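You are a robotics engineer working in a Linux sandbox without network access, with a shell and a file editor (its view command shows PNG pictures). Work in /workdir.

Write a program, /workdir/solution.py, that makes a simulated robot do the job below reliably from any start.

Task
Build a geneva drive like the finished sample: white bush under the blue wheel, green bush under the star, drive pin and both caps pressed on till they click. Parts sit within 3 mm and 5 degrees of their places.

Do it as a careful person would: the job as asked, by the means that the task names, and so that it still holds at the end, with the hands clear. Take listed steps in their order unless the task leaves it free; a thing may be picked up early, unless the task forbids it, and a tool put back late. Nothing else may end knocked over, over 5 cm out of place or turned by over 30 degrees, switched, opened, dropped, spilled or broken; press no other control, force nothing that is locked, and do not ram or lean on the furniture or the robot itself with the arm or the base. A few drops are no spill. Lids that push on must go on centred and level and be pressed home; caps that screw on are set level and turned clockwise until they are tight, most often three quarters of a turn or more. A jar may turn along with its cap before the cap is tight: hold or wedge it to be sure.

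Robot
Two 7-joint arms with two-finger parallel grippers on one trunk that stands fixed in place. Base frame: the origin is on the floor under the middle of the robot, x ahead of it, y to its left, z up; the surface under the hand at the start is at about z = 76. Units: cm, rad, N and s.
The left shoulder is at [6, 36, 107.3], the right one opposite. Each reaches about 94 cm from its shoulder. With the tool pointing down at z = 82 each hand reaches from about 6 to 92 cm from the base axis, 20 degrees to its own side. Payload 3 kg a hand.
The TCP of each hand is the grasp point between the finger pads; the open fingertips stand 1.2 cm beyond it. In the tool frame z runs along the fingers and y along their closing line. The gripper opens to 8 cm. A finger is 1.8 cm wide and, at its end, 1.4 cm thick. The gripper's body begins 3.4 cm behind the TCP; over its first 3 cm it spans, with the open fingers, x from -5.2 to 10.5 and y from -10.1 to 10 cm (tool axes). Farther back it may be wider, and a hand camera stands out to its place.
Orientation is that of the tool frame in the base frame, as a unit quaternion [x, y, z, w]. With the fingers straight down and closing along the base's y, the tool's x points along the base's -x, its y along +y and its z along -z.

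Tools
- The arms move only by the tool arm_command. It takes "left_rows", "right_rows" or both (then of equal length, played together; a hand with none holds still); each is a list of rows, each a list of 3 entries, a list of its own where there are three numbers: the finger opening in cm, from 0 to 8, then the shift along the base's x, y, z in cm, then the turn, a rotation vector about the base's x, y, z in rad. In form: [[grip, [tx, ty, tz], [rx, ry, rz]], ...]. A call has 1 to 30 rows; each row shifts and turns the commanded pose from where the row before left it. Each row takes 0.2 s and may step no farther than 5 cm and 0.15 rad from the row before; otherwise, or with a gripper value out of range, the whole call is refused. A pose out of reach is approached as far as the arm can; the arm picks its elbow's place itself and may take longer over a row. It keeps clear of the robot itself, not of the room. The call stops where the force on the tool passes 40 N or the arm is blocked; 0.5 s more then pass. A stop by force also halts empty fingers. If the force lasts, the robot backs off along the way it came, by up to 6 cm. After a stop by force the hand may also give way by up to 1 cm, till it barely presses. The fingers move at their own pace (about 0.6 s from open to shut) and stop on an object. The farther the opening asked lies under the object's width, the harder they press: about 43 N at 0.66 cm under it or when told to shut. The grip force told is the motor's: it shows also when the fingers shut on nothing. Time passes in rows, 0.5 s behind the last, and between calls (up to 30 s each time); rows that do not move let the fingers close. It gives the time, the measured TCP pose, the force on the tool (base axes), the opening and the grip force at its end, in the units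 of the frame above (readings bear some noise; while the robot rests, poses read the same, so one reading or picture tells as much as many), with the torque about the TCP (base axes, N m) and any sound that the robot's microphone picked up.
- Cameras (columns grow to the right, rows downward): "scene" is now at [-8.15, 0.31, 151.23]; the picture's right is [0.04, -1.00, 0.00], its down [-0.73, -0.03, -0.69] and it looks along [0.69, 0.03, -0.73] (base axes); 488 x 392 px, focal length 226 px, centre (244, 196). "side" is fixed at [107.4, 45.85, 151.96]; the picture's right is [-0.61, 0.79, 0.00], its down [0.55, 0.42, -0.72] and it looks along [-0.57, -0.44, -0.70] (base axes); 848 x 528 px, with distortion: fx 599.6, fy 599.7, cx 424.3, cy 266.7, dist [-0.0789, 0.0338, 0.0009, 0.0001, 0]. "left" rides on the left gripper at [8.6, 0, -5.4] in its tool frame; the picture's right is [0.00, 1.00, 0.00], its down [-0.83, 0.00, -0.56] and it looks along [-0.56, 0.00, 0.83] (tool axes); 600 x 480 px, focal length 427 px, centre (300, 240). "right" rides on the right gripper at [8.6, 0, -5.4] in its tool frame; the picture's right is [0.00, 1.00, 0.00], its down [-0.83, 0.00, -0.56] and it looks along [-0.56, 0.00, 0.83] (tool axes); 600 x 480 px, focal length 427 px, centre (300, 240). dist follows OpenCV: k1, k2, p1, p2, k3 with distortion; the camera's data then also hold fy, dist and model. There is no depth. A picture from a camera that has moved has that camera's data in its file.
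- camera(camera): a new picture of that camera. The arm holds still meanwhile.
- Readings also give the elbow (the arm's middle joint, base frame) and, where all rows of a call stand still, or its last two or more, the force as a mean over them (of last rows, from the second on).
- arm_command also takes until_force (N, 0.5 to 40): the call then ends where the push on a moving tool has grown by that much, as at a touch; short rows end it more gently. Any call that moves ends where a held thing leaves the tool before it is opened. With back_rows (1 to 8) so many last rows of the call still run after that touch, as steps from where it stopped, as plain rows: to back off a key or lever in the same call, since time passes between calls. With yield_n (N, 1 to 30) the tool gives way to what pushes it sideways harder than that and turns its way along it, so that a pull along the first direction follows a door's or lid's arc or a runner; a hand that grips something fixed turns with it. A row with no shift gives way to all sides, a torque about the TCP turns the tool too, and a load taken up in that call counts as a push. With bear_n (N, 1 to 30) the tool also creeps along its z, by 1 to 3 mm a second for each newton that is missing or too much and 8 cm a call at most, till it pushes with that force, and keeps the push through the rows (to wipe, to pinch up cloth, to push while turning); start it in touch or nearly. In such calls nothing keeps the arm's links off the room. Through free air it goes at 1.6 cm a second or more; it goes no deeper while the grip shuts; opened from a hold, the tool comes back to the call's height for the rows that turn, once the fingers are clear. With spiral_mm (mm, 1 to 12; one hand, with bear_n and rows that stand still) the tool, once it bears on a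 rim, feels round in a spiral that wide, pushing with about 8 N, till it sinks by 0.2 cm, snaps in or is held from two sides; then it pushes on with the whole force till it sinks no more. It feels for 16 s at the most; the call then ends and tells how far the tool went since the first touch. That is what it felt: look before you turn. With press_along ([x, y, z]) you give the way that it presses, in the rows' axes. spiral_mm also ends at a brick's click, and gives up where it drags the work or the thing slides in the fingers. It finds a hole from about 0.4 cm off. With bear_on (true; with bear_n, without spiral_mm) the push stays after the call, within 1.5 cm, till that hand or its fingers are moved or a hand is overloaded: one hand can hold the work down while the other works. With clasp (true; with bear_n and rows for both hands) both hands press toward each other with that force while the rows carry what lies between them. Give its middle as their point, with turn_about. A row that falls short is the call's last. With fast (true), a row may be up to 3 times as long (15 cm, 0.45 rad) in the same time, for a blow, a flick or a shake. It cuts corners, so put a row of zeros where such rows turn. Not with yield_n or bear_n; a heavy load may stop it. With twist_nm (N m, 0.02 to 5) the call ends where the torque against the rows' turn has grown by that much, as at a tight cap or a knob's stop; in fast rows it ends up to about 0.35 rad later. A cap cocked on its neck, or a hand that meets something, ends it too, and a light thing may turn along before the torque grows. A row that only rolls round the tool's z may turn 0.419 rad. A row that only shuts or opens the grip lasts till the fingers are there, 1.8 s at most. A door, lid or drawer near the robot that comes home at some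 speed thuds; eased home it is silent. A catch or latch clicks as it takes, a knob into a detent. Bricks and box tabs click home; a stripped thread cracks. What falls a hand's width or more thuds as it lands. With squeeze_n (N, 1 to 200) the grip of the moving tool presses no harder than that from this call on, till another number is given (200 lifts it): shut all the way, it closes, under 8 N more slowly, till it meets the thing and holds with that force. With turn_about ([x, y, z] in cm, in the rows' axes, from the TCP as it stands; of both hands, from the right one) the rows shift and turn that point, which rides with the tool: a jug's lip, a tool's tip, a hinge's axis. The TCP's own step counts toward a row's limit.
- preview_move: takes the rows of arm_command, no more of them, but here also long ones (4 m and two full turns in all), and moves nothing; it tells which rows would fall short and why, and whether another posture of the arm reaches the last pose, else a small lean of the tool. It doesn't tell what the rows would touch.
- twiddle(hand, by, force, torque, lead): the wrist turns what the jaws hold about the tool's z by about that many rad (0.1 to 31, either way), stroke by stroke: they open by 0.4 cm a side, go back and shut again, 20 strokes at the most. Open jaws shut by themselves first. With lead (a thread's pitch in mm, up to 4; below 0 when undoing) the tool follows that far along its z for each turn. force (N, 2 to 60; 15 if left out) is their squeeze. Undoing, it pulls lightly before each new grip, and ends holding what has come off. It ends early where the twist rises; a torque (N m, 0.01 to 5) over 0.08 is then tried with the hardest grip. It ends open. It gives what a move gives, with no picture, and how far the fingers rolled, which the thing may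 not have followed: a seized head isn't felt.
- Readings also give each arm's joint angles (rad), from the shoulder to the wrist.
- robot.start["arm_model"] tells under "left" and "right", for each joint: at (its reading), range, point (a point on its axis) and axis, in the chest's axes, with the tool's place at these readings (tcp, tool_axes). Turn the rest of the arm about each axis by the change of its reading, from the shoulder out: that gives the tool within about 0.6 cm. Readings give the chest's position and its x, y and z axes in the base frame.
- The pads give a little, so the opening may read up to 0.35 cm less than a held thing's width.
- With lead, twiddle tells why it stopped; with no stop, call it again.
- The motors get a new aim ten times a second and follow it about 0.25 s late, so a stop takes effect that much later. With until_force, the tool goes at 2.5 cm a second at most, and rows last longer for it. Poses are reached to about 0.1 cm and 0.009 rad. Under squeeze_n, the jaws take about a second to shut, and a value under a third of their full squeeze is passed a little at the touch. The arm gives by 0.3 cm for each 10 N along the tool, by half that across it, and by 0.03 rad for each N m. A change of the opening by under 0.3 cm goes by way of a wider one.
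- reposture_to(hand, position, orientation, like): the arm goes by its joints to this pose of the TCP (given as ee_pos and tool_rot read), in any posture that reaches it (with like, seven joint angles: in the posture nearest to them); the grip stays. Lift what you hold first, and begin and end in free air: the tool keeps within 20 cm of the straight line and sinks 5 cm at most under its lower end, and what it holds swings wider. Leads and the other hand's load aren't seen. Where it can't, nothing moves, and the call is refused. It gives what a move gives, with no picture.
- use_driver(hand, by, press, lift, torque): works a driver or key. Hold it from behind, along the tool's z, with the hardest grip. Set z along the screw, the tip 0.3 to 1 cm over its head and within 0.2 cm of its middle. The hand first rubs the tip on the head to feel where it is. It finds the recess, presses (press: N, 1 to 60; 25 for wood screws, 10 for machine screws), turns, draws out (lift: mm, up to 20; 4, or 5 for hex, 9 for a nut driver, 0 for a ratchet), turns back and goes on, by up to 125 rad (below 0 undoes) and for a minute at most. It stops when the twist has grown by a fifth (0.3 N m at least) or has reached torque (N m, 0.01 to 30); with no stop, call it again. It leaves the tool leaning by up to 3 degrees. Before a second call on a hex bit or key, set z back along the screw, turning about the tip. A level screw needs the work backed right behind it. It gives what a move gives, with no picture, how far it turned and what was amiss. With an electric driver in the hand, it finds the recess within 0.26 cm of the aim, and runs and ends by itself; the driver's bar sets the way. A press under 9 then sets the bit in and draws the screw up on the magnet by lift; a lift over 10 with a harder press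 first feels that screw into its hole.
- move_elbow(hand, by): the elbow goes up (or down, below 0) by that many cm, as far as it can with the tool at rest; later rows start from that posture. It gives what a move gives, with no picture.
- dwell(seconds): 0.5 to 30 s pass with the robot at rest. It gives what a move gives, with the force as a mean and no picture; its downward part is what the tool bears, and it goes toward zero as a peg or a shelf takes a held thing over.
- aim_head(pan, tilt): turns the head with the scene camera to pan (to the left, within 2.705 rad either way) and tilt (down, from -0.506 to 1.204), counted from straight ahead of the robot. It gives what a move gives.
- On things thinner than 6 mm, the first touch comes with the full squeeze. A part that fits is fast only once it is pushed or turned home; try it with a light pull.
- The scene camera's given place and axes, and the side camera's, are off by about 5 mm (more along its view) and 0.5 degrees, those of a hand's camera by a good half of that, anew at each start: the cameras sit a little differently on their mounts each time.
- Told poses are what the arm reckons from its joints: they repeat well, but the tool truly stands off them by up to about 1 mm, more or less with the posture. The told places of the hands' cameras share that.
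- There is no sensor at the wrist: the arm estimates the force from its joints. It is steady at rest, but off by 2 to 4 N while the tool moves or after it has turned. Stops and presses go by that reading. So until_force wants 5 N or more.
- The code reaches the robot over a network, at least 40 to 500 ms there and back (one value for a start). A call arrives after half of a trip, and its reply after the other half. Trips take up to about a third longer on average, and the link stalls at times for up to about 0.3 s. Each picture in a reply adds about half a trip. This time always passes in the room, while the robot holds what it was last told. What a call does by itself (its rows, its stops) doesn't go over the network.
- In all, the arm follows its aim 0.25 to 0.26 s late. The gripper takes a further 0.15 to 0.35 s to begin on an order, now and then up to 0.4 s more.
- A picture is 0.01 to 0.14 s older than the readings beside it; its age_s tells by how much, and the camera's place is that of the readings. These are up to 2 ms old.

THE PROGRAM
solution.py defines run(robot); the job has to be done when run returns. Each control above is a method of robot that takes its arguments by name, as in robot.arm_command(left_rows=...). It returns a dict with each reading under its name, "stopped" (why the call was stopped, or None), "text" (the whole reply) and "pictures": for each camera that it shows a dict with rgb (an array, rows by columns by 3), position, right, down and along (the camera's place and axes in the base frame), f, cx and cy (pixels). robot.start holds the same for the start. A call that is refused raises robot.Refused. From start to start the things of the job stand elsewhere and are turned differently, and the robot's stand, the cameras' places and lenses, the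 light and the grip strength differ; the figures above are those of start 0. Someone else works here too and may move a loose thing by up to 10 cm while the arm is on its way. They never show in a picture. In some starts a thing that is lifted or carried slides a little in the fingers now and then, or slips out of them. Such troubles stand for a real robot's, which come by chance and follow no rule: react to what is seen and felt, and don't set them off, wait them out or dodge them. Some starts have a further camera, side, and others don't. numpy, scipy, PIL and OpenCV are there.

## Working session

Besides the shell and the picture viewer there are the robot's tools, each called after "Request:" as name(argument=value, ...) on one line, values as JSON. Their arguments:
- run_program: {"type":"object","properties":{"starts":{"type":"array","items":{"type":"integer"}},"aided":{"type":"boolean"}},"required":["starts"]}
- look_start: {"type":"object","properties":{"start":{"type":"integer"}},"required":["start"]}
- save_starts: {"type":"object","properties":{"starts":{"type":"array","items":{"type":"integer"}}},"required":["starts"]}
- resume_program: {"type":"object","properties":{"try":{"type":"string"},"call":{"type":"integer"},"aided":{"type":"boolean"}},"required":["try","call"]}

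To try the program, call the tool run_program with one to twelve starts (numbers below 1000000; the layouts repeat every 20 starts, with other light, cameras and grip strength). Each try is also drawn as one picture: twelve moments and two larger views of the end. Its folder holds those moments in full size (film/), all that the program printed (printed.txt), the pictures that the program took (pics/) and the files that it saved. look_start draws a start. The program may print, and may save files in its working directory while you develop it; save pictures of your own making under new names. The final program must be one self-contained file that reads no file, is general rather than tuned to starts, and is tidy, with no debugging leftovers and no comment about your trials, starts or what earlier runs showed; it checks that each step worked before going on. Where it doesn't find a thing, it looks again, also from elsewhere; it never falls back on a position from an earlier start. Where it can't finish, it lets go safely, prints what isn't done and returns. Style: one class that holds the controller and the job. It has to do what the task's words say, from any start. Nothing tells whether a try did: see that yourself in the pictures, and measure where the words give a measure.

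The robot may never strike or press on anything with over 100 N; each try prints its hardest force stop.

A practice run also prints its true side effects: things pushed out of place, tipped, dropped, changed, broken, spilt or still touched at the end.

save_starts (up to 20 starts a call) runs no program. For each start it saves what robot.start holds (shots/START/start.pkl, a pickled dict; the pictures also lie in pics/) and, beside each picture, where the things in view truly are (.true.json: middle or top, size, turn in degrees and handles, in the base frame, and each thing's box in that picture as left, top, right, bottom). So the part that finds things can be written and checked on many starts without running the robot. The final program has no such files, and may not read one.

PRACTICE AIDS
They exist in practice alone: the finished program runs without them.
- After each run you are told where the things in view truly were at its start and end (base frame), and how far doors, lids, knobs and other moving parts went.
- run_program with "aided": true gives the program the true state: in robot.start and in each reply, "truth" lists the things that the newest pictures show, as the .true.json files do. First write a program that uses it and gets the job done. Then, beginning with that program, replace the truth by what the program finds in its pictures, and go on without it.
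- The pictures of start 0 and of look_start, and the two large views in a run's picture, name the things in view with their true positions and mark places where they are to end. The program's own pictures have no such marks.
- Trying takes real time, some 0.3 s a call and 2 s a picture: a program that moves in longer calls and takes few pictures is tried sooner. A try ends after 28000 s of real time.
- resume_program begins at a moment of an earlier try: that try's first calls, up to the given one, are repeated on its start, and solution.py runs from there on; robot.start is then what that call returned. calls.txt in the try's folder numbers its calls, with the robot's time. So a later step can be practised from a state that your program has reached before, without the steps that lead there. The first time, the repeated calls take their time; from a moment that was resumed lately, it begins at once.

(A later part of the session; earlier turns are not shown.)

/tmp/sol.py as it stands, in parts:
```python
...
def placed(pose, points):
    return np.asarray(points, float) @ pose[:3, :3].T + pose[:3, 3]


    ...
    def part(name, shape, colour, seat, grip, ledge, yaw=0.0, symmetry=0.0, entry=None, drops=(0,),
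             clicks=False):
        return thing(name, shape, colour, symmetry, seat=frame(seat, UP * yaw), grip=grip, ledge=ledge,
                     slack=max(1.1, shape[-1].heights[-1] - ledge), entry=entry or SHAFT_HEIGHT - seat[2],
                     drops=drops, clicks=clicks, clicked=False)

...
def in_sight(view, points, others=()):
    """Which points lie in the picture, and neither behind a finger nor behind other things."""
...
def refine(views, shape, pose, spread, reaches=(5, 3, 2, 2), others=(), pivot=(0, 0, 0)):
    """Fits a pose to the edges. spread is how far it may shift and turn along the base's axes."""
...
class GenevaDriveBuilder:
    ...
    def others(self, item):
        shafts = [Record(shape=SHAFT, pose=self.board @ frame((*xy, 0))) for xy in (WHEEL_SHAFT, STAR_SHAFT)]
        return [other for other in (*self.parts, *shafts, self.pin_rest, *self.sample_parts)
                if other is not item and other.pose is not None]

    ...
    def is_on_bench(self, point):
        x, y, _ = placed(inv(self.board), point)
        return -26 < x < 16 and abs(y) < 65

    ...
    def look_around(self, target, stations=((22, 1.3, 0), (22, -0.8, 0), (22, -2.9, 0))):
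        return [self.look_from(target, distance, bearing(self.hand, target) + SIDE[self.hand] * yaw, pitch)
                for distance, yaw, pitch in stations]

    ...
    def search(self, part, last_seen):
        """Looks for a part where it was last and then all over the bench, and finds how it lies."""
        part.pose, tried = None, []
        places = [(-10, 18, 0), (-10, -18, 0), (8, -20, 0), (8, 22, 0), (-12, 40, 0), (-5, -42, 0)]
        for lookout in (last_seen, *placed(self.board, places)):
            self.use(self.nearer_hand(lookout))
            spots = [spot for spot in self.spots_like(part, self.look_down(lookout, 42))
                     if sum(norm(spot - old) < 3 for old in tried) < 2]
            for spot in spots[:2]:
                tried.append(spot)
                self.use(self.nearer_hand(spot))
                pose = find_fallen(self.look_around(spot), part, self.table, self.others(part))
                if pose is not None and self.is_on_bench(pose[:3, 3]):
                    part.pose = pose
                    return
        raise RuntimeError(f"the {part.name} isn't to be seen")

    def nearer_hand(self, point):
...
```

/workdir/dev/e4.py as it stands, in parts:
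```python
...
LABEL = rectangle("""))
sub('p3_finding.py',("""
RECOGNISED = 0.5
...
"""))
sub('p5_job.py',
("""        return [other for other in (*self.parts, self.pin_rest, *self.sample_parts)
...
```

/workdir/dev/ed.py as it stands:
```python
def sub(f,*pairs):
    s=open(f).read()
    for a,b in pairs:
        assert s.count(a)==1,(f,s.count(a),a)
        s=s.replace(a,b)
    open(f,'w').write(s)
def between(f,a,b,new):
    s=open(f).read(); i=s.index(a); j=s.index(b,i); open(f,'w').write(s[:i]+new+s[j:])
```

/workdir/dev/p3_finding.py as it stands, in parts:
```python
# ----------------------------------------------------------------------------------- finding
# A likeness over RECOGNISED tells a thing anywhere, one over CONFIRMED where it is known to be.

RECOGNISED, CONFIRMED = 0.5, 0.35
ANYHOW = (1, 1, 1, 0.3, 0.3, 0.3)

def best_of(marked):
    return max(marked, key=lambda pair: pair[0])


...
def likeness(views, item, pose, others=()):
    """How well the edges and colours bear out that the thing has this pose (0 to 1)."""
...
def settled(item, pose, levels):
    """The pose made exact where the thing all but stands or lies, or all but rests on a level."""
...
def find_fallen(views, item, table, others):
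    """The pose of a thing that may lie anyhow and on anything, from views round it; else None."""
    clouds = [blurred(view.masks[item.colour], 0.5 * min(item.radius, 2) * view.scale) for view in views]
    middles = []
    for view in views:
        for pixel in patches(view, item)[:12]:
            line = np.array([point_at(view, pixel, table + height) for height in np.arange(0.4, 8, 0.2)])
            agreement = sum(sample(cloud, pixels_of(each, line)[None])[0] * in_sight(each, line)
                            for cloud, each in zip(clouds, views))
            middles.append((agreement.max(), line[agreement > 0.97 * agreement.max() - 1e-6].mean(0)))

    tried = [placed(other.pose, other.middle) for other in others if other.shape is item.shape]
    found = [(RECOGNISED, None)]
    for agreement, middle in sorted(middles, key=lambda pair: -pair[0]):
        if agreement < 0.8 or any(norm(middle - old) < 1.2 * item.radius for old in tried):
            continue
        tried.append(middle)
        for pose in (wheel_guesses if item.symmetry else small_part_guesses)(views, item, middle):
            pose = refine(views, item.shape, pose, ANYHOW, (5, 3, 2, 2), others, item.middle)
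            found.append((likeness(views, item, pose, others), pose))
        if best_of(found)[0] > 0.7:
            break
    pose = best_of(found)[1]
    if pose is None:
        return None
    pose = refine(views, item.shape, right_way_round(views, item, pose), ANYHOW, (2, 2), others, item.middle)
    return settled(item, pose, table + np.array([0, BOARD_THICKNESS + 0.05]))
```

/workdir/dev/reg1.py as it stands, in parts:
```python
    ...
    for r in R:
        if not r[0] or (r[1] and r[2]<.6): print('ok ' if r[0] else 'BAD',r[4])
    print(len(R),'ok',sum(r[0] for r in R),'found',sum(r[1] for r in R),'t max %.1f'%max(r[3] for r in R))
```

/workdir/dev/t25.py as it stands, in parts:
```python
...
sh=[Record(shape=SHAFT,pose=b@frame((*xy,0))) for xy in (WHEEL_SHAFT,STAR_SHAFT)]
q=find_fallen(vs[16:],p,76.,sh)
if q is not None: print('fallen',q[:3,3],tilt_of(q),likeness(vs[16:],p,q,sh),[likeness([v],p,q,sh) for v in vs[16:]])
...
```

View /workdir/dev/m.png

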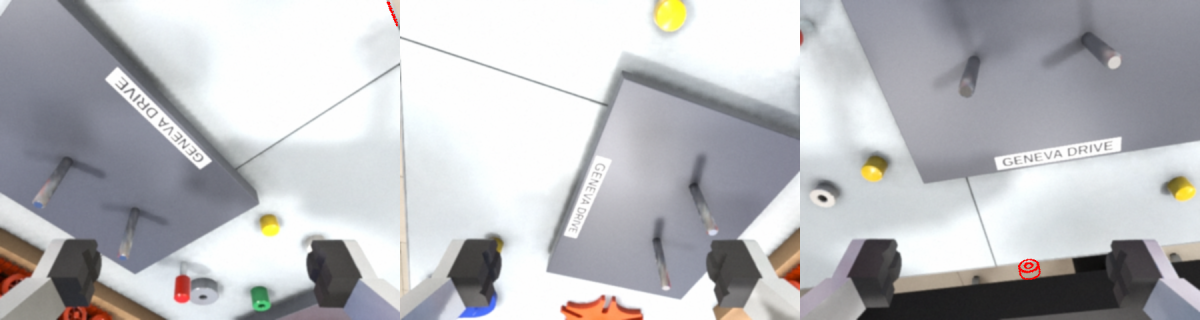

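```bash
cd /workdir/dev; export OMP_NUM_THREADS=1 OPENBLAS_NUM_THREADS=1; mv mont.py montage.py; cat > mont.py <<'E'
import cv2,numpy as np
def mont(ims,cols=4,out='m.png',*a,**k):
    ims=[cv2.resize(i,ims[0].shape[1::-1]) for i in ims]
    while len(ims)%cols: ims.append(ims[0]*0)
    cv2.imwrite(out,np.vstack([np.hstack(ims[i:i+cols]) for i in range(0,len(ims),cols)]))
E
python - <<'E'
from ed import sub
sub('p3_finding.py',("""    \"\"\"The pose of a thing that may lie anyhow and on anything, from views round it; else None.\"\"\"
""","""    \"\"\"Likeness and pose of a thing that may lie anyhow, from views round it; else 0 and None.\"\"\"
    def marked(pose):
        framed = sum(in_sight(view, placed(pose, item.hull)).mean() > 0.8 for view in views)
        return likeness(views, item, pose, others) * (framed > 1), pose

"""),
("""            pose = refine(views, item.shape, pose, ANYHOW, (5, 3, 2, 2), others, item.middle)
            found.append((likeness(views, item, pose, others), pose))
        if best_of(found)[0] > 0.7:
            break
    pose = best_of(found)[1]
    if pose is None:
        return None
""","""            found.append(marked(refine(views, item.shape, pose, ANYHOW, (5, 3, 2, 2), others, item.middle)))
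        if best_of(found)[0] > CERTAIN:
            break
    mark, pose = best_of(found)
    if pose is None:
        return 0, None
"""),
("    return settled(item, pose, table","    return mark, settled(item, pose, table"),
("""# A likeness over RECOGNISED tells a thing anywhere, one over CONFIRMED where it is known to be.

RECOGNISED, CONFIRMED = 0.5, 0.35
""","""# A likeness over CERTAIN ends a search, one over RECOGNISED tells a thing anywhere, and one over
# CONFIRMED tells it where it is known to be.

CERTAIN, RECOGNISED, CONFIRMED = 0.68, 0.5, 0.35
"""))
sub('p5_job.py',("""        part.pose, tried = None, []
""","""        part.pose, tried, found = None, [], [(0, None)]
"""),
("""                pose = find_fallen(self.look_around(spot), part, self.table, self.others(part))
                if pose is not None and self.is_on_bench(pose[:3, 3]):
                    part.pose = pose
                    return
        raise RuntimeError(f"the {part.name} isn't to be seen")
""","""                mark, pose = find_fallen(self.look_around(spot), part, self.table, self.others(part))
                if pose is not None and self.is_on_bench(pose[:3, 3]):
                    found.append((mark, pose))
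                    if mark > CERTAIN:
                        part.pose = pose
                        return
        part.pose = best_of(found)[1]
        if part.pose is None:
            raise RuntimeError(f"the {part.name} isn't to be seen")
"""))
E
sed -i 's/p=find_fallen(vs,part,S\[0\]\[.table.\],O);/p=find_fallen(vs,part,S[0]["table"],O)[1];/; s/r\[2\]<.6)/r[2]<.68)/' reg1.py; sed -i 's/q=find_fallen(vs\[16:\],p,76.,sh)/q=find_fallen(vs[16:],p,76.,sh)[1]/' t25.py; cat p[1-5]_*.py > /tmp/sol.py; python t25.py | cut -c1-80; awk 'length>110 {print FILENAME": "FNR}' p[1-5]*.py; timeout 560 python reg1.py '01[47]*' | cut -c1-170
```

```text
0.2663823681252574 0.3494858560212761
14 true likeness 0.8525038035884943 edge [0.85] found [array([46.34, 33.08])] pa
15 true likeness 0.8250755734183236 edge [0.83] found [array([46.29, 33.15])] pa
ok  014_start43/shot_154 drive pin [49.3  24.96 76.86] t90 y1.9 err [ 0.    0.06 -0.04] tt90 vis1 L0.51 3.6s
65 ok 65 found 60 t max 7.2
```

```bash
cd /workdir/dev && ls && cat build.py && wc -l p*.py
```

```text
C.pkl
K.pkl
base.py
build.py
data.py
e1.py
e2.py
e3.py
e4.py
ed.py
final_v1.py
final_v2.py
g1.py
g2.py
g3.py
g4.py
g5.py
geo.py
harness.py
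kl.npy
kr.npy
lib.py
m.png
m1.png
m2.png
m3.png
mkresume.py
mont.py
montage.py
p1_model.py
p2_vision.py
p3_finding.py
p4_planning.py
p5_job.py
reg1.py
reg2.py
reg3.py
reg4.py
seq.py
short.sh
skel.py
t1.py
t10.py
t11.py
t12.py
t13.py
t14.py
t15.py
t16.py
t2.py
t20.py
t21.py
t22.py
t23.py
t24.py
t25.py
t3.py
t4.py
t5.py
t6.py
t7.py
t8.py
t9.py
x1.py
x2.py
x3.py
x4.py
x5.py
x6.py
x7.py
import glob,sys
s=''.join(open(f).read() for f in sorted(glob.glob('/workdir/dev/p[0-9]_*.py')))
for a in sys.argv[1:]: s+=open(f'/workdir/dev/{a}.py').read()
compile(s,'s','exec'); open('/workdir/solution.py','w').write(s); print(len(s.split('\n')),'lines')
  237 p1_model.py
  226 p2_vision.py
  229 p3_finding.py
  159 p4_planning.py
  597 p5_job.py
 1448 total
```

```bash
cd /workdir/dev && cat p1_model.py p2*.py
```

```text
"""Builds the geneva drive: bushes, wheels, drive pin and caps, each found and checked by sight.

Lengths are in cm and angles in rad. A pose is a 4 x 4 matrix; a part's own frame has its origin
in the middle of its underside and z up its axis.
"""
from contextlib import suppress
from itertools import product
from types import SimpleNamespace as Record

import cv2
import numpy as np
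from numpy.linalg import inv, norm
from scipy.spatial.transform import Rotation

# ---------------------------------------------------------------------------------- geometry

UP = np.array([0.0, 0.0, 1.0])
TURN = 2 * np.pi


def frame(at=(0, 0, 0), turn=(0, 0, 0)):
    """The pose with this origin and rotation vector."""
    pose = np.eye(4)
    pose[:3, :3] = cv2.Rodrigues(np.array(turn, float))[0]
    pose[:3, 3] = at
    return pose


def placed(pose, points):
    return np.asarray(points, float) @ pose[:3, :3].T + pose[:3, 3]


def shifted(pose, by):
    return frame(by) @ pose


def turned(pose, turn, about):
    return frame(about, turn) @ frame(-np.asarray(about)) @ pose


def spun(pose, angles):
    """The pose after each of these turns about its own z."""
    return [pose @ frame(turn=UP * angle) for angle in angles]


def lifted(pose, heights):
    return [shifted(pose, UP * height) for height in heights]


def turn_between(start, end):
    return Rotation.from_matrix(end[:3, :3] @ start[:3, :3].T).as_rotvec()


def unit(vectors):
    return vectors / np.maximum(norm(vectors, axis=-1, keepdims=True), 1e-9)


def wrapped(angle, period=TURN):
    return (angle + period / 2) % period - period / 2


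def tilt_of(pose):
    return np.arccos(np.clip(pose[2, 2], -1, 1))


def levelled(pose):
    """The pose after the shortest turn about its origin that sets its z upright."""
    axis = np.cross(pose[:3, 2], UP)
    return turned(pose, unit(axis if norm(axis) > 1e-6 else pose[:3, 0]) * tilt_of(pose), pose[:3, 3])


def yaw_of(pose):
    level = levelled(pose)
    return np.arctan2(level[1, 0], level[0, 0])


# ------------------------------------------------------------------------------------ shapes
# An outline is a function that gives the signed distance from it, negative inside. A slab is an
# outline drawn up through levels (height, inset), where the insets hold for the radii in bevel.
# A shape is a list of slabs.

SHAFT_GAP = 7.0
CRANK = 3.5


def disc(radius, bore=-9.0, at=(0, 0)):
    def outline(x, y):
        out = np.hypot(x - at[0], y - at[1])
        return np.maximum(out - radius, bore - out)
    return outline


def rectangle(half_x, half_y, at=(0, 0)):
    return lambda x, y: np.maximum(abs(x - at[0]) - half_x, abs(y - at[1]) - half_y)


def crank_disc(x, y):
    return np.maximum(disc(4.5, 0.4)(x, y), 0.39 - np.hypot(x - CRANK, y))


def locking_disc(x, y):
    return np.maximum(disc(2.5, 0.4)(x, y), 6.2 - np.hypot(x - SHAFT_GAP, y))


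def star_plate(x, y):
    out, angle = np.hypot(x, y), abs(wrapped(np.arctan2(y, x), TURN / 6))
    x, y = out * np.cos(angle), out * np.sin(angle)
    slot = np.hypot(np.minimum(x - 3.455, 0), y) - 0.425
    flank = np.hypot(x - SHAFT_GAP * np.cos(TURN / 12), y - SHAFT_GAP / 2) - 2.545
    return np.maximum(np.maximum(out - 6.07, 0.4 - out), -np.minimum(slot, flank))


def slab(outline, *levels, bevel=(0, 9), rounded=False, spacing=0.15, extent=7.0):
    def outward(xy):
        x, y = xy.T
        return unit(np.c_[outline(x + 0.01, y) - outline(x - 0.01, y),
                          outline(x, y + 0.01) - outline(x, y - 0.01)])

    def bevelled(x, y):
        return (np.hypot(x, y) >= bevel[0]) & (np.hypot(x, y) < bevel[1])

    grid = np.arange(-extent, extent, spacing / 4)
    filled = (outline(*np.meshgrid(grid, grid)) < 0).astype(np.uint8)
    loops = cv2.findContours(filled, cv2.RETR_LIST, cv2.CHAIN_APPROX_NONE)[0]
    loops = [grid[loop[::4, 0]] for loop in loops]
    xy = np.vstack(loops)
    xy -= outward(xy) * outline(*xy.T)[:, None]
    ends = np.cumsum([len(loop) for loop in loops])
    following = np.concatenate([np.roll(run, -1) for run in np.split(np.arange(len(xy)), ends[:-1])])
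    heights, insets = np.array([(level, 0) if np.isscalar(level) else level for level in levels]).T
    return Record(outline=outline, heights=heights, insets=insets, xy=xy, outward=outward(xy),
                  bevelled=bevelled, creased=bevelled(*xy.T) & (not rounded), following=following,
                  spacing=spacing, radius=norm(xy, axis=1).max())


def blocked(shape, points, rays):
    """Which of the rays from these points run into the shape."""
    hit = np.zeros(len(points), bool)
    climb = np.where(abs(rays[:, 2]) < 1e-6, 1e-6, rays[:, 2])[:, None]
    for layer in shape:
        span = np.sort((layer.heights[[0, -1]] - points[:, 2:]) / climb, axis=1)
        abreast = -(points * rays)[:, :2].sum(1, keepdims=True) / np.maximum(1 - climb ** 2, 1e-6)
        across = layer.radius / np.sqrt(np.maximum(1 - climb ** 2, 1e-6))
        span = np.maximum(np.clip(span, abreast - across, abreast + across), 0)
        steps = span[:, :1] + np.diff(span) * np.linspace(0.1, 0.98, 12) ** 2
        x, y, z = (points[:, None] + steps[..., None] * rays[:, None]).T
        inset = layer.bevelled(x, y) * np.interp(z, layer.heights, layer.insets)
        inside = layer.outline(x, y) + inset < -0.008
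        hit |= (inside & (z > layer.heights[0] + 0.003) & (z < layer.heights[-1] - 0.003)).any(0)
    return hit


def contour(shape, eye):
    """Points and tangents of the edges seen from eye, and which of them lie on the silhouette."""
    points, tangents = [], []
    for layer in shape:
        inward = -layer.outward * layer.bevelled(*layer.xy.T)[:, None]
        for height, inset in zip(layer.heights, layer.insets):
            sharp = layer.creased | (height in layer.heights[[0, -1]])
            points.append(np.c_[(layer.xy + inset * inward)[sharp], np.full(sharp.sum(), height)])
            tangents.append(np.c_[layer.outward[sharp, ::-1] * [-1, 1], np.zeros(sharp.sum())])
        facing = ((layer.xy - eye[:2]) * layer.outward).sum(1)
        wall = layer.heights[layer.insets == 0]
        heights = np.arange(wall[0] + layer.spacing / 2, wall[-1], layer.spacing)
        for here in np.flatnonzero(facing * facing[layer.following] < 0):
            there = layer.following[here]
            share = facing[here] / (facing[here] - facing[there])
            xy = layer.xy[here] + share * (layer.xy[there] - layer.xy[here])
            xy -= layer.outward[here] * layer.outline(*xy)
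            points.append(np.c_[np.tile(xy, (len(heights), 1)), heights])
            tangents.append(np.tile(UP, (len(heights), 1)))
    points, tangents = np.vstack(points), np.vstack(tangents)
    rays = unit(eye - points)
    seen = ~blocked(shape, points, rays)
    return points[seen], tangents[seen], ~blocked(shape, points[seen], -rays[seen])


def bush(height):
    return [slab(disc(1.1, 0.4), (0, 0.06), 0.06, height - 0.06, (height, 0.06))]


WHITE_BUSH, GREEN_BUSH = bush(1.0), bush(2.0)
DRIVE_WHEEL = [slab(crank_disc, 0, 0.7, (0.8, 0.1), bevel=(2.9, 4.1)),
               slab(locking_disc, 0.8, 1.75, (1.9, 0.15), bevel=(2.3, 3), spacing=0.3),
               slab(disc(0.8, 0.4), 1.9, 2.86, (2.9, 0.04), bevel=(0.6, 2))]
STAR_WHEEL = [slab(star_plate, 0, 0.8, spacing=0.3),
              slab(disc(1.1, 0.4), 0.8, 1.84, (1.9, 0.06), bevel=(0.6, 2))]
DRIVE_PIN = [slab(disc(0.38), (0, 0.08), 0.1, 2.0),
             slab(disc(0.84), (2.0, 0.14), 2.16, 4.25, (4.4, 0.14))]
SHAFT_CAP = [slab(disc(0.42), 0), slab(disc(0.89), 0.05, 1.38, (1.46, 0.07), rounded=True)]
PIN_REST = [slab(disc(1.9, 0.42), 0, 1.34, (1.4, 0.06))]

# The board's frame lies in the middle of its top, with the label toward -x.
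BOARD_HALF, BOARD_THICKNESS, SHAFT_HEIGHT = (8.0, 11.0), 2.0, 5.0
WHEEL_SHAFT, STAR_SHAFT = (0.8, 4.5), (0.8, -2.5)
SHAFT = [slab(disc(0.48), 0, SHAFT_HEIGHT)]
LABEL = rectangle(0.615, 4.742, (-7.122, 0))
BOARD_TOP = [slab(rectangle(*BOARD_HALF), 0, spacing=0.6, extent=12),
             slab(LABEL, 0.055, spacing=0.4, extent=12)]


def thing(name, shape, colour, symmetry=0.0, **details):
    """A loose thing. Its pose is None while it isn't known, and its symmetry 0 if it is round."""
    painted = [layer for layer in shape if layer.radius > 0.5]
    inner = np.vstack([np.c_[layer.xy - 0.3 * layer.outward, np.full(len(layer.xy), height)]
                       for layer in painted for height in layer.heights[[0, -1]] + [0.3, -0.2]])
    hull = np.vstack([np.c_[layer.xy, np.full(len(layer.xy), height)]
                      for layer in shape for height in layer.heights[[0, -1]]])
    radius, (bottom, top) = painted[0].radius, painted[0].heights[[0, -1]]
    return Record(name=name, shape=shape, colour=colour, symmetry=symmetry, inner=inner, hull=hull,
                  radius=radius, height=shape[-1].heights[-1], middle=UP * (bottom + top) / 2,
                  width=2 * shape[-1].radius, pose=None, fitted=False, **details)


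def parts_in_order():
    """The parts with their seats on the board.

    grip is the height on a part that the pads hold, ledge the one that the fingertips stay above,
    and slack the farthest that it can slide in them. A part engages at entry above its seat, and
    may be let go at one of drops above it.
    """
    def part(name, shape, colour, seat, grip, ledge, yaw=0.0, symmetry=0.0, entry=None, drops=(0,),
             clicks=False):
        return thing(name, shape, colour, symmetry, seat=frame(seat, UP * yaw), grip=grip, ledge=ledge,
                     slack=max(1.1, shape[-1].heights[-1] - ledge), entry=entry or SHAFT_HEIGHT - seat[2],
                     drops=drops, clicks=clicks, clicked=False)

    pin_hole = (WHEEL_SHAFT[0], WHEEL_SHAFT[1] + CRANK)
    slides = (0.2, 0.6, 2.0, 3.5)
    return [
        part("white bush", WHITE_BUSH, "cream", (*WHEEL_SHAFT, 0.05), 0.6, 0.0, drops=slides),
        part("blue wheel", DRIVE_WHEEL, "blue", (*WHEEL_SHAFT, 1.05), 2.45, 1.9, TURN / 4, TURN),
        part("green bush", GREEN_BUSH, "green", (*STAR_SHAFT, 0.05), 1.2, 0.55, drops=slides),
        part("star", STAR_WHEEL, "orange", (*STAR_SHAFT, 2.05), 1.45, 0.8, symmetry=TURN / 6),
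        part("drive pin", DRIVE_PIN, "red", (*pin_hole, 1.2), 3.4, 2.2, entry=0.7, clicks=True),
        part("wheel's cap", SHAFT_CAP, "yellow", (*WHEEL_SHAFT, 4.06), 0.8, 0.05, clicks=True),
        part("star's cap", SHAFT_CAP, "yellow", (*STAR_SHAFT, 4.06), 0.8, 0.05, clicks=True)]


# ------------------------------------------------------------------------------------ vision
# A view is a hand camera's picture with the tool's pose and the camera's mount on the tool.

HUES = {"blue": (226, 16), "green": (135, 28), "orange": (13, 9), "red": (-1, 9), "yellow": (46, 9)}


def blurred(image, sigma):
    return cv2.GaussianBlur(image.astype(np.float32), (0, 0), sigma)


def edge_field(tone, least):
    """The edges' doubled directions, of length 1 where they are clear, and the picture's grain."""
    gx, gy = (cv2.Sobel(tone, -1, *order, scale=1 / 8) for order in ((1, 0), (0, 1)))
    xx, xy, yy = (gx * gx).mean(2), (gx * gy).mean(2), (gy * gy).mean(2)
    grain = max(least, 3 * float(np.sqrt(np.median(xx + yy))))
    return np.dstack([xx - yy, 2 * xy]) / (xx + yy + grain ** 2)[..., None], grain


def colour_masks(rgb, scale):
    """A mask for each colour. Cream is a little warmer or whiter than the table, slate cooler."""
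    def over_table(image):
        weight, window = pale * (value / 255) ** 4 + np.float32(1e-7), (int(9 * scale),) * 2
        return image - cv2.blur(image * weight, window) / cv2.blur(weight, window)

    smooth = blurred(rgb, max(1.2, 0.07 * scale))
    pixels = smooth[::4, ::4].reshape(-1, 3)
    grey = pixels[(np.ptp(pixels, axis=1) < 0.3 * pixels.max(1)) & (pixels.max(1) < 250)]
    cast = grey.mean(0) / grey.mean() if len(grey) > 100 else np.ones(3, np.float32)
    hue, saturation, value = cv2.split(cv2.cvtColor(smooth / cast, cv2.COLOR_RGB2HSV))
    masks = {name: (abs(wrapped(hue - middle, 360)) < half)
             & (saturation > (0.15 if name == "green" else 0.3)) for name, (middle, half) in HUES.items()}
    pale = cv2.dilate(saturation, np.ones((5, 5))) < 0.25
    warmth = over_table(np.log((smooth[..., 0] + 25) / (smooth[..., 2] + 25)))
    over_surround = cv2.morphologyEx(value, cv2.MORPH_TOPHAT, np.ones((int(1.5 * scale) * 2 + 1,) * 2))
    glaring = (over_surround > 20) & ((value > 245) | (value > 210) & (over_table(value) > 10))
    masks.update(cream=pale & ((warmth > 0.035) | glaring), slate=pale & (warmth < -0.02))
    return {name: mask.astype(np.uint8) for name, mask in masks.items()}


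def make_view(picture, tool, mount, opening, table):
    rgb = np.ascontiguousarray(picture["rgb"], np.uint8)
    lens = np.array([[picture["f"], 0, picture["cx"]],
                     [0, picture.get("fy", picture["f"]), picture["cy"]], [0, 0, 1.0]])
    if picture.get("dist") is not None:
        rgb = cv2.undistort(rgb, lens, np.asarray(picture["dist"], float))
    view = Record(tool=tool, mount=mount, opening=opening, lens=lens, size=np.array(rgb.shape[1::-1]))
    view.scale = float(picture["f"] / max(11, eye_of(view)[2] - table))
    view.tone = np.log(blurred(rgb, 0.8) + 25)
    view.grain = edge_field(view.tone, 0.012)[1]
    sigma = max(0.8, 0.05 * view.scale)
    view.edge_field = edge_field(np.log(blurred(rgb, sigma) + 25), 0.01 / sigma)[0]
    view.masks = colour_masks(rgb, view.scale)
    return view


def eye_of(view):
    return placed(view.tool, view.mount[:3, 3])


def pixels_of(view, points, camera=None):
    camera = view.tool @ view.mount if camera is None else camera
    seen = (np.asarray(points) - camera[:3, 3]) @ camera[:3, :3] @ view.lens.T
    return seen[..., :2] / np.maximum(seen[..., 2:], 0.1)


def ray_of(view, pixel):
    return unit((view.tool @ view.mount)[:3, :3] @ inv(view.lens) @ [*pixel, 1])


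def point_at(view, pixel, height):
    eye, ray = eye_of(view), ray_of(view, pixel)
    return eye + ray * (height - eye[2]) / min(ray[2], -0.05)


def in_sight(view, points, others=()):
    """Which points lie in the picture, and neither behind a finger nor behind other things."""
    pixels = pixels_of(view, points)
    framed = ((pixels > 3) & (pixels < view.size - 4)).all(-1)
    eye = view.mount[:3, 3]
    way = placed(inv(view.tool), points) - eye
    depth = np.minimum(way[..., :1], -1e-3)
    front, back = (eye + way * np.minimum((x - eye[0]) / depth, 1) for x in (0.9, -0.9))
    covered = ((way[..., 0] < 0.9 - eye[0]) & (front[..., 2] < 1.15)
               & (abs(back[..., 1]) > view.opening / 2 - 0.1)
               & (abs(front[..., 1]) < view.opening / 2 + np.where(front[..., 2] > -0.6, 1.6, 3.0)))
    for other in others:
        local = placed(inv(other.pose), np.vstack([points, eye_of(view)]))
        covered |= blocked(other.shape, local[:-1], unit(local[-1] - local[:-1]))
    return framed & ~covered


def sample(image, pixels):
    """The image's values at an array (a, b, 2) of pixels."""
    return cv2.remap(image, pixels.astype(np.float32), None, cv2.INTER_LINEAR,
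                     borderMode=cv2.BORDER_REPLICATE)


def normals_of(view, points, tangents):
    """The normals of edges in the picture, each as long as a centimetre of its edge looks."""
    along = 100 * (pixels_of(view, points + 0.01 * tangents) - pixels_of(view, points))
    return along[:, ::-1] * [1, -1]


def trace(view, shape, pose, others=()):
    """The shape's visible edge points: in its own frame and in the picture."""
    own, tangents, silhouette = contour(shape, placed(inv(pose), eye_of(view)))
    points = placed(pose, own)
    seen = in_sight(view, points, others)
    normals = normals_of(view, points, tangents @ pose[:3, :3].T)
    weights = np.where(silhouette, 1, 0.4) * norm(normals, axis=1) / norm(normals, axis=1).mean()
    return Record(own=own[seen], pixels=pixels_of(view, points[seen]), normals=unit(normals[seen]),
                  weights=weights[seen] + 1e-6, share=seen.mean())


def edge_mark(view, edges, shifts=((0, 0),)):
    """For each shift of the edge points, how well the picture shows such edges (-1 to 1)."""
    x, y = edges.normals.T
    field = sample(view.edge_field, edges.pixels + np.array(shifts)[:, None])
    return np.average(field[..., 0] * (x * x - y * y) + field[..., 1] * 2 * x * y, 1, edges.weights)


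def nearest_edges(view, pixels, normals, reach):
    """The picture's edges within reach along the normals, and which of them are real."""
    steps = np.arange(-reach - 1, reach + 1.1, 0.5)
    across = pixels[:, None] + steps[:, None] * normals[:, None]
    beside = normals[:, None, ::-1] * [1, -1]
    profile = sum(sample(view.tone, across + side * beside) for side in (-1, 0, 1)) / 3
    slope = norm(profile[:, 2:] - profile[:, :-2], axis=2) / np.sqrt(3)
    before, peak, after, steps = slope[:, :-2], slope[:, 1:-1], slope[:, 2:], steps[2:-2]
    merit = np.sqrt(peak) * (peak >= np.maximum(before, after)) * np.exp(-0.5 * (steps / reach) ** 2)
    best = np.arange(len(pixels)), merit.argmax(1)
    bend = np.minimum(before[best] - 2 * peak[best] + after[best], -1e-9)
    offset = steps[best[1]] + np.clip(0.25 * (before[best] - after[best]) / bend, -0.5, 0.5)
    return pixels + offset[:, None] * normals, (merit[best] > 0) & (peak[best] > 0.8 * view.grain)


def solve(misfit, guess, weights, spread, scale):
    """Robust least squares on pixel misfits, with the unknowns held toward zero by spread."""
    guess, stiffness = np.array(guess, float), np.diag(1 / np.square(spread))
    for _ in range(3):
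        error = misfit(guess)
        slopes = np.array([misfit(guess + step) - error for step in 1e-5 * np.eye(len(guess))]) / 1e-5
        weighted = slopes * weights / (1 + (error / scale) ** 2)
        guess -= np.linalg.solve(weighted @ slopes.T + stiffness, weighted @ error + stiffness @ guess)
    return guess


def refine(views, shape, pose, spread, reaches=(5, 3, 2, 2), others=(), pivot=(0, 0, 0)):
    """Fits a pose to the edges. spread is how far it may shift and turn along the base's axes."""
    about = placed(pose, pivot)

    def moved(change):
        return shifted(turned(pose, change[3:], about), change[:3])

    def misfit(change):
        now = moved(change)
        return np.concatenate([((pixels_of(view, placed(now, own)) - found) * normals).sum(1)
                               for view, own, found, normals in matches])

    change = np.zeros(6)
    for reach in reaches:
        matches, weights = [], []
        for view in views:
            edges = trace(view, shape, moved(change), others)
            if len(edges.own) > 10:
                found, real = nearest_edges(view, edges.pixels, edges.normals, reach)
                matches.append((view, edges.own[real], found[real], edges.normals[real]))
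                weights.append(edges.weights[real] * 60 / max(60, len(real)))
        if matches:
            change = solve(misfit, change, np.concatenate(weights), spread, max(0.7, reach / 3))
    return moved(change)


def finger_edges(opening):
    """Points and tangents on each finger: its tip's edge and the seam between pad and steel."""
    tip = [(0.9, opening / 2 + y, 0.98, 0, 1, 0) for y in np.linspace(0.3, 0.85, 8)]
    seam = [(0.9, opening / 2 + 0.952, z, 0, 0, 1) for z in np.linspace(-0.4, 0.7, 8)]
    edges = np.array(tip + seam)
    return np.hsplit(np.vstack([edges, edges * [1, -1, 1, 1, 1, 1]]), 2)


def calibrate(views, board):
    """Fits one hand camera's mount (in place) and the board's pose to views from all round it.

    Gives the board's pose and the median misfit in pixels.
    """
    mount = views[0].mount
    nominal = mount.copy()
    spread = [0.4, 0.4, 0.6, 0.01, 0.01, 0.01, 1, 1, 1, 0.002, 0.002, 0.05]

    def unpack(change):
        return nominal @ frame(change[:3], change[3:6]), board @ frame(change[6:9], change[9:])

    def misfit(change):
        new_mount, new_board = unpack(change)
        return np.concatenate([
            ((pixels_of(view, placed(new_board if on_board else view.tool, own), view.tool @ new_mount)
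              - found) * normals).sum(1) for view, on_board, own, found, normals in matches])

    def match(view, on_board, own, pixels, normals, reach, weight):
        if len(own):
            found, real = nearest_edges(view, pixels, normals, reach)
            matches.append((view, on_board, own[real], found[real], normals[real]))
            weights.append(np.full(real.sum(), weight))

    change = np.zeros(12)
    for reach in (40, 20, 10, 5, 3, 2, 2):
        matches, weights = [], []
        pose = unpack(change)[1]
        for view in views:
            edges = trace(view, BOARD_TOP if reach <= 5 else BOARD_TOP[:1], pose)
            eye = placed(inv(pose), eye_of(view))
            on_rim = abs(edges.own[:, :2]) > np.array(BOARD_HALF) - 0.01
            far_side = ((edges.own - eye)[:, :2] * np.sign(edges.own[:, :2]) * on_rim).sum(1) > 0
            use = far_side | (reach <= 5)
            match(view, True, edges.own[use], edges.pixels[use], edges.normals[use], reach, 0.2)
            if reach <= 3:
                own, tangents = finger_edges(view.opening)
                points = placed(view.tool, own)
                normals = unit(normals_of(view, points, tangents @ view.tool[:3, :3].T))
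                match(view, False, own, pixels_of(view, points), normals, 2 * reach, 3.0)
        change = solve(misfit, change, np.concatenate(weights), spread, max(1, reach / 3))
        mount[:] = unpack(change)[0]
    return levelled(unpack(change)[1]), np.median(abs(misfit(change)))
```

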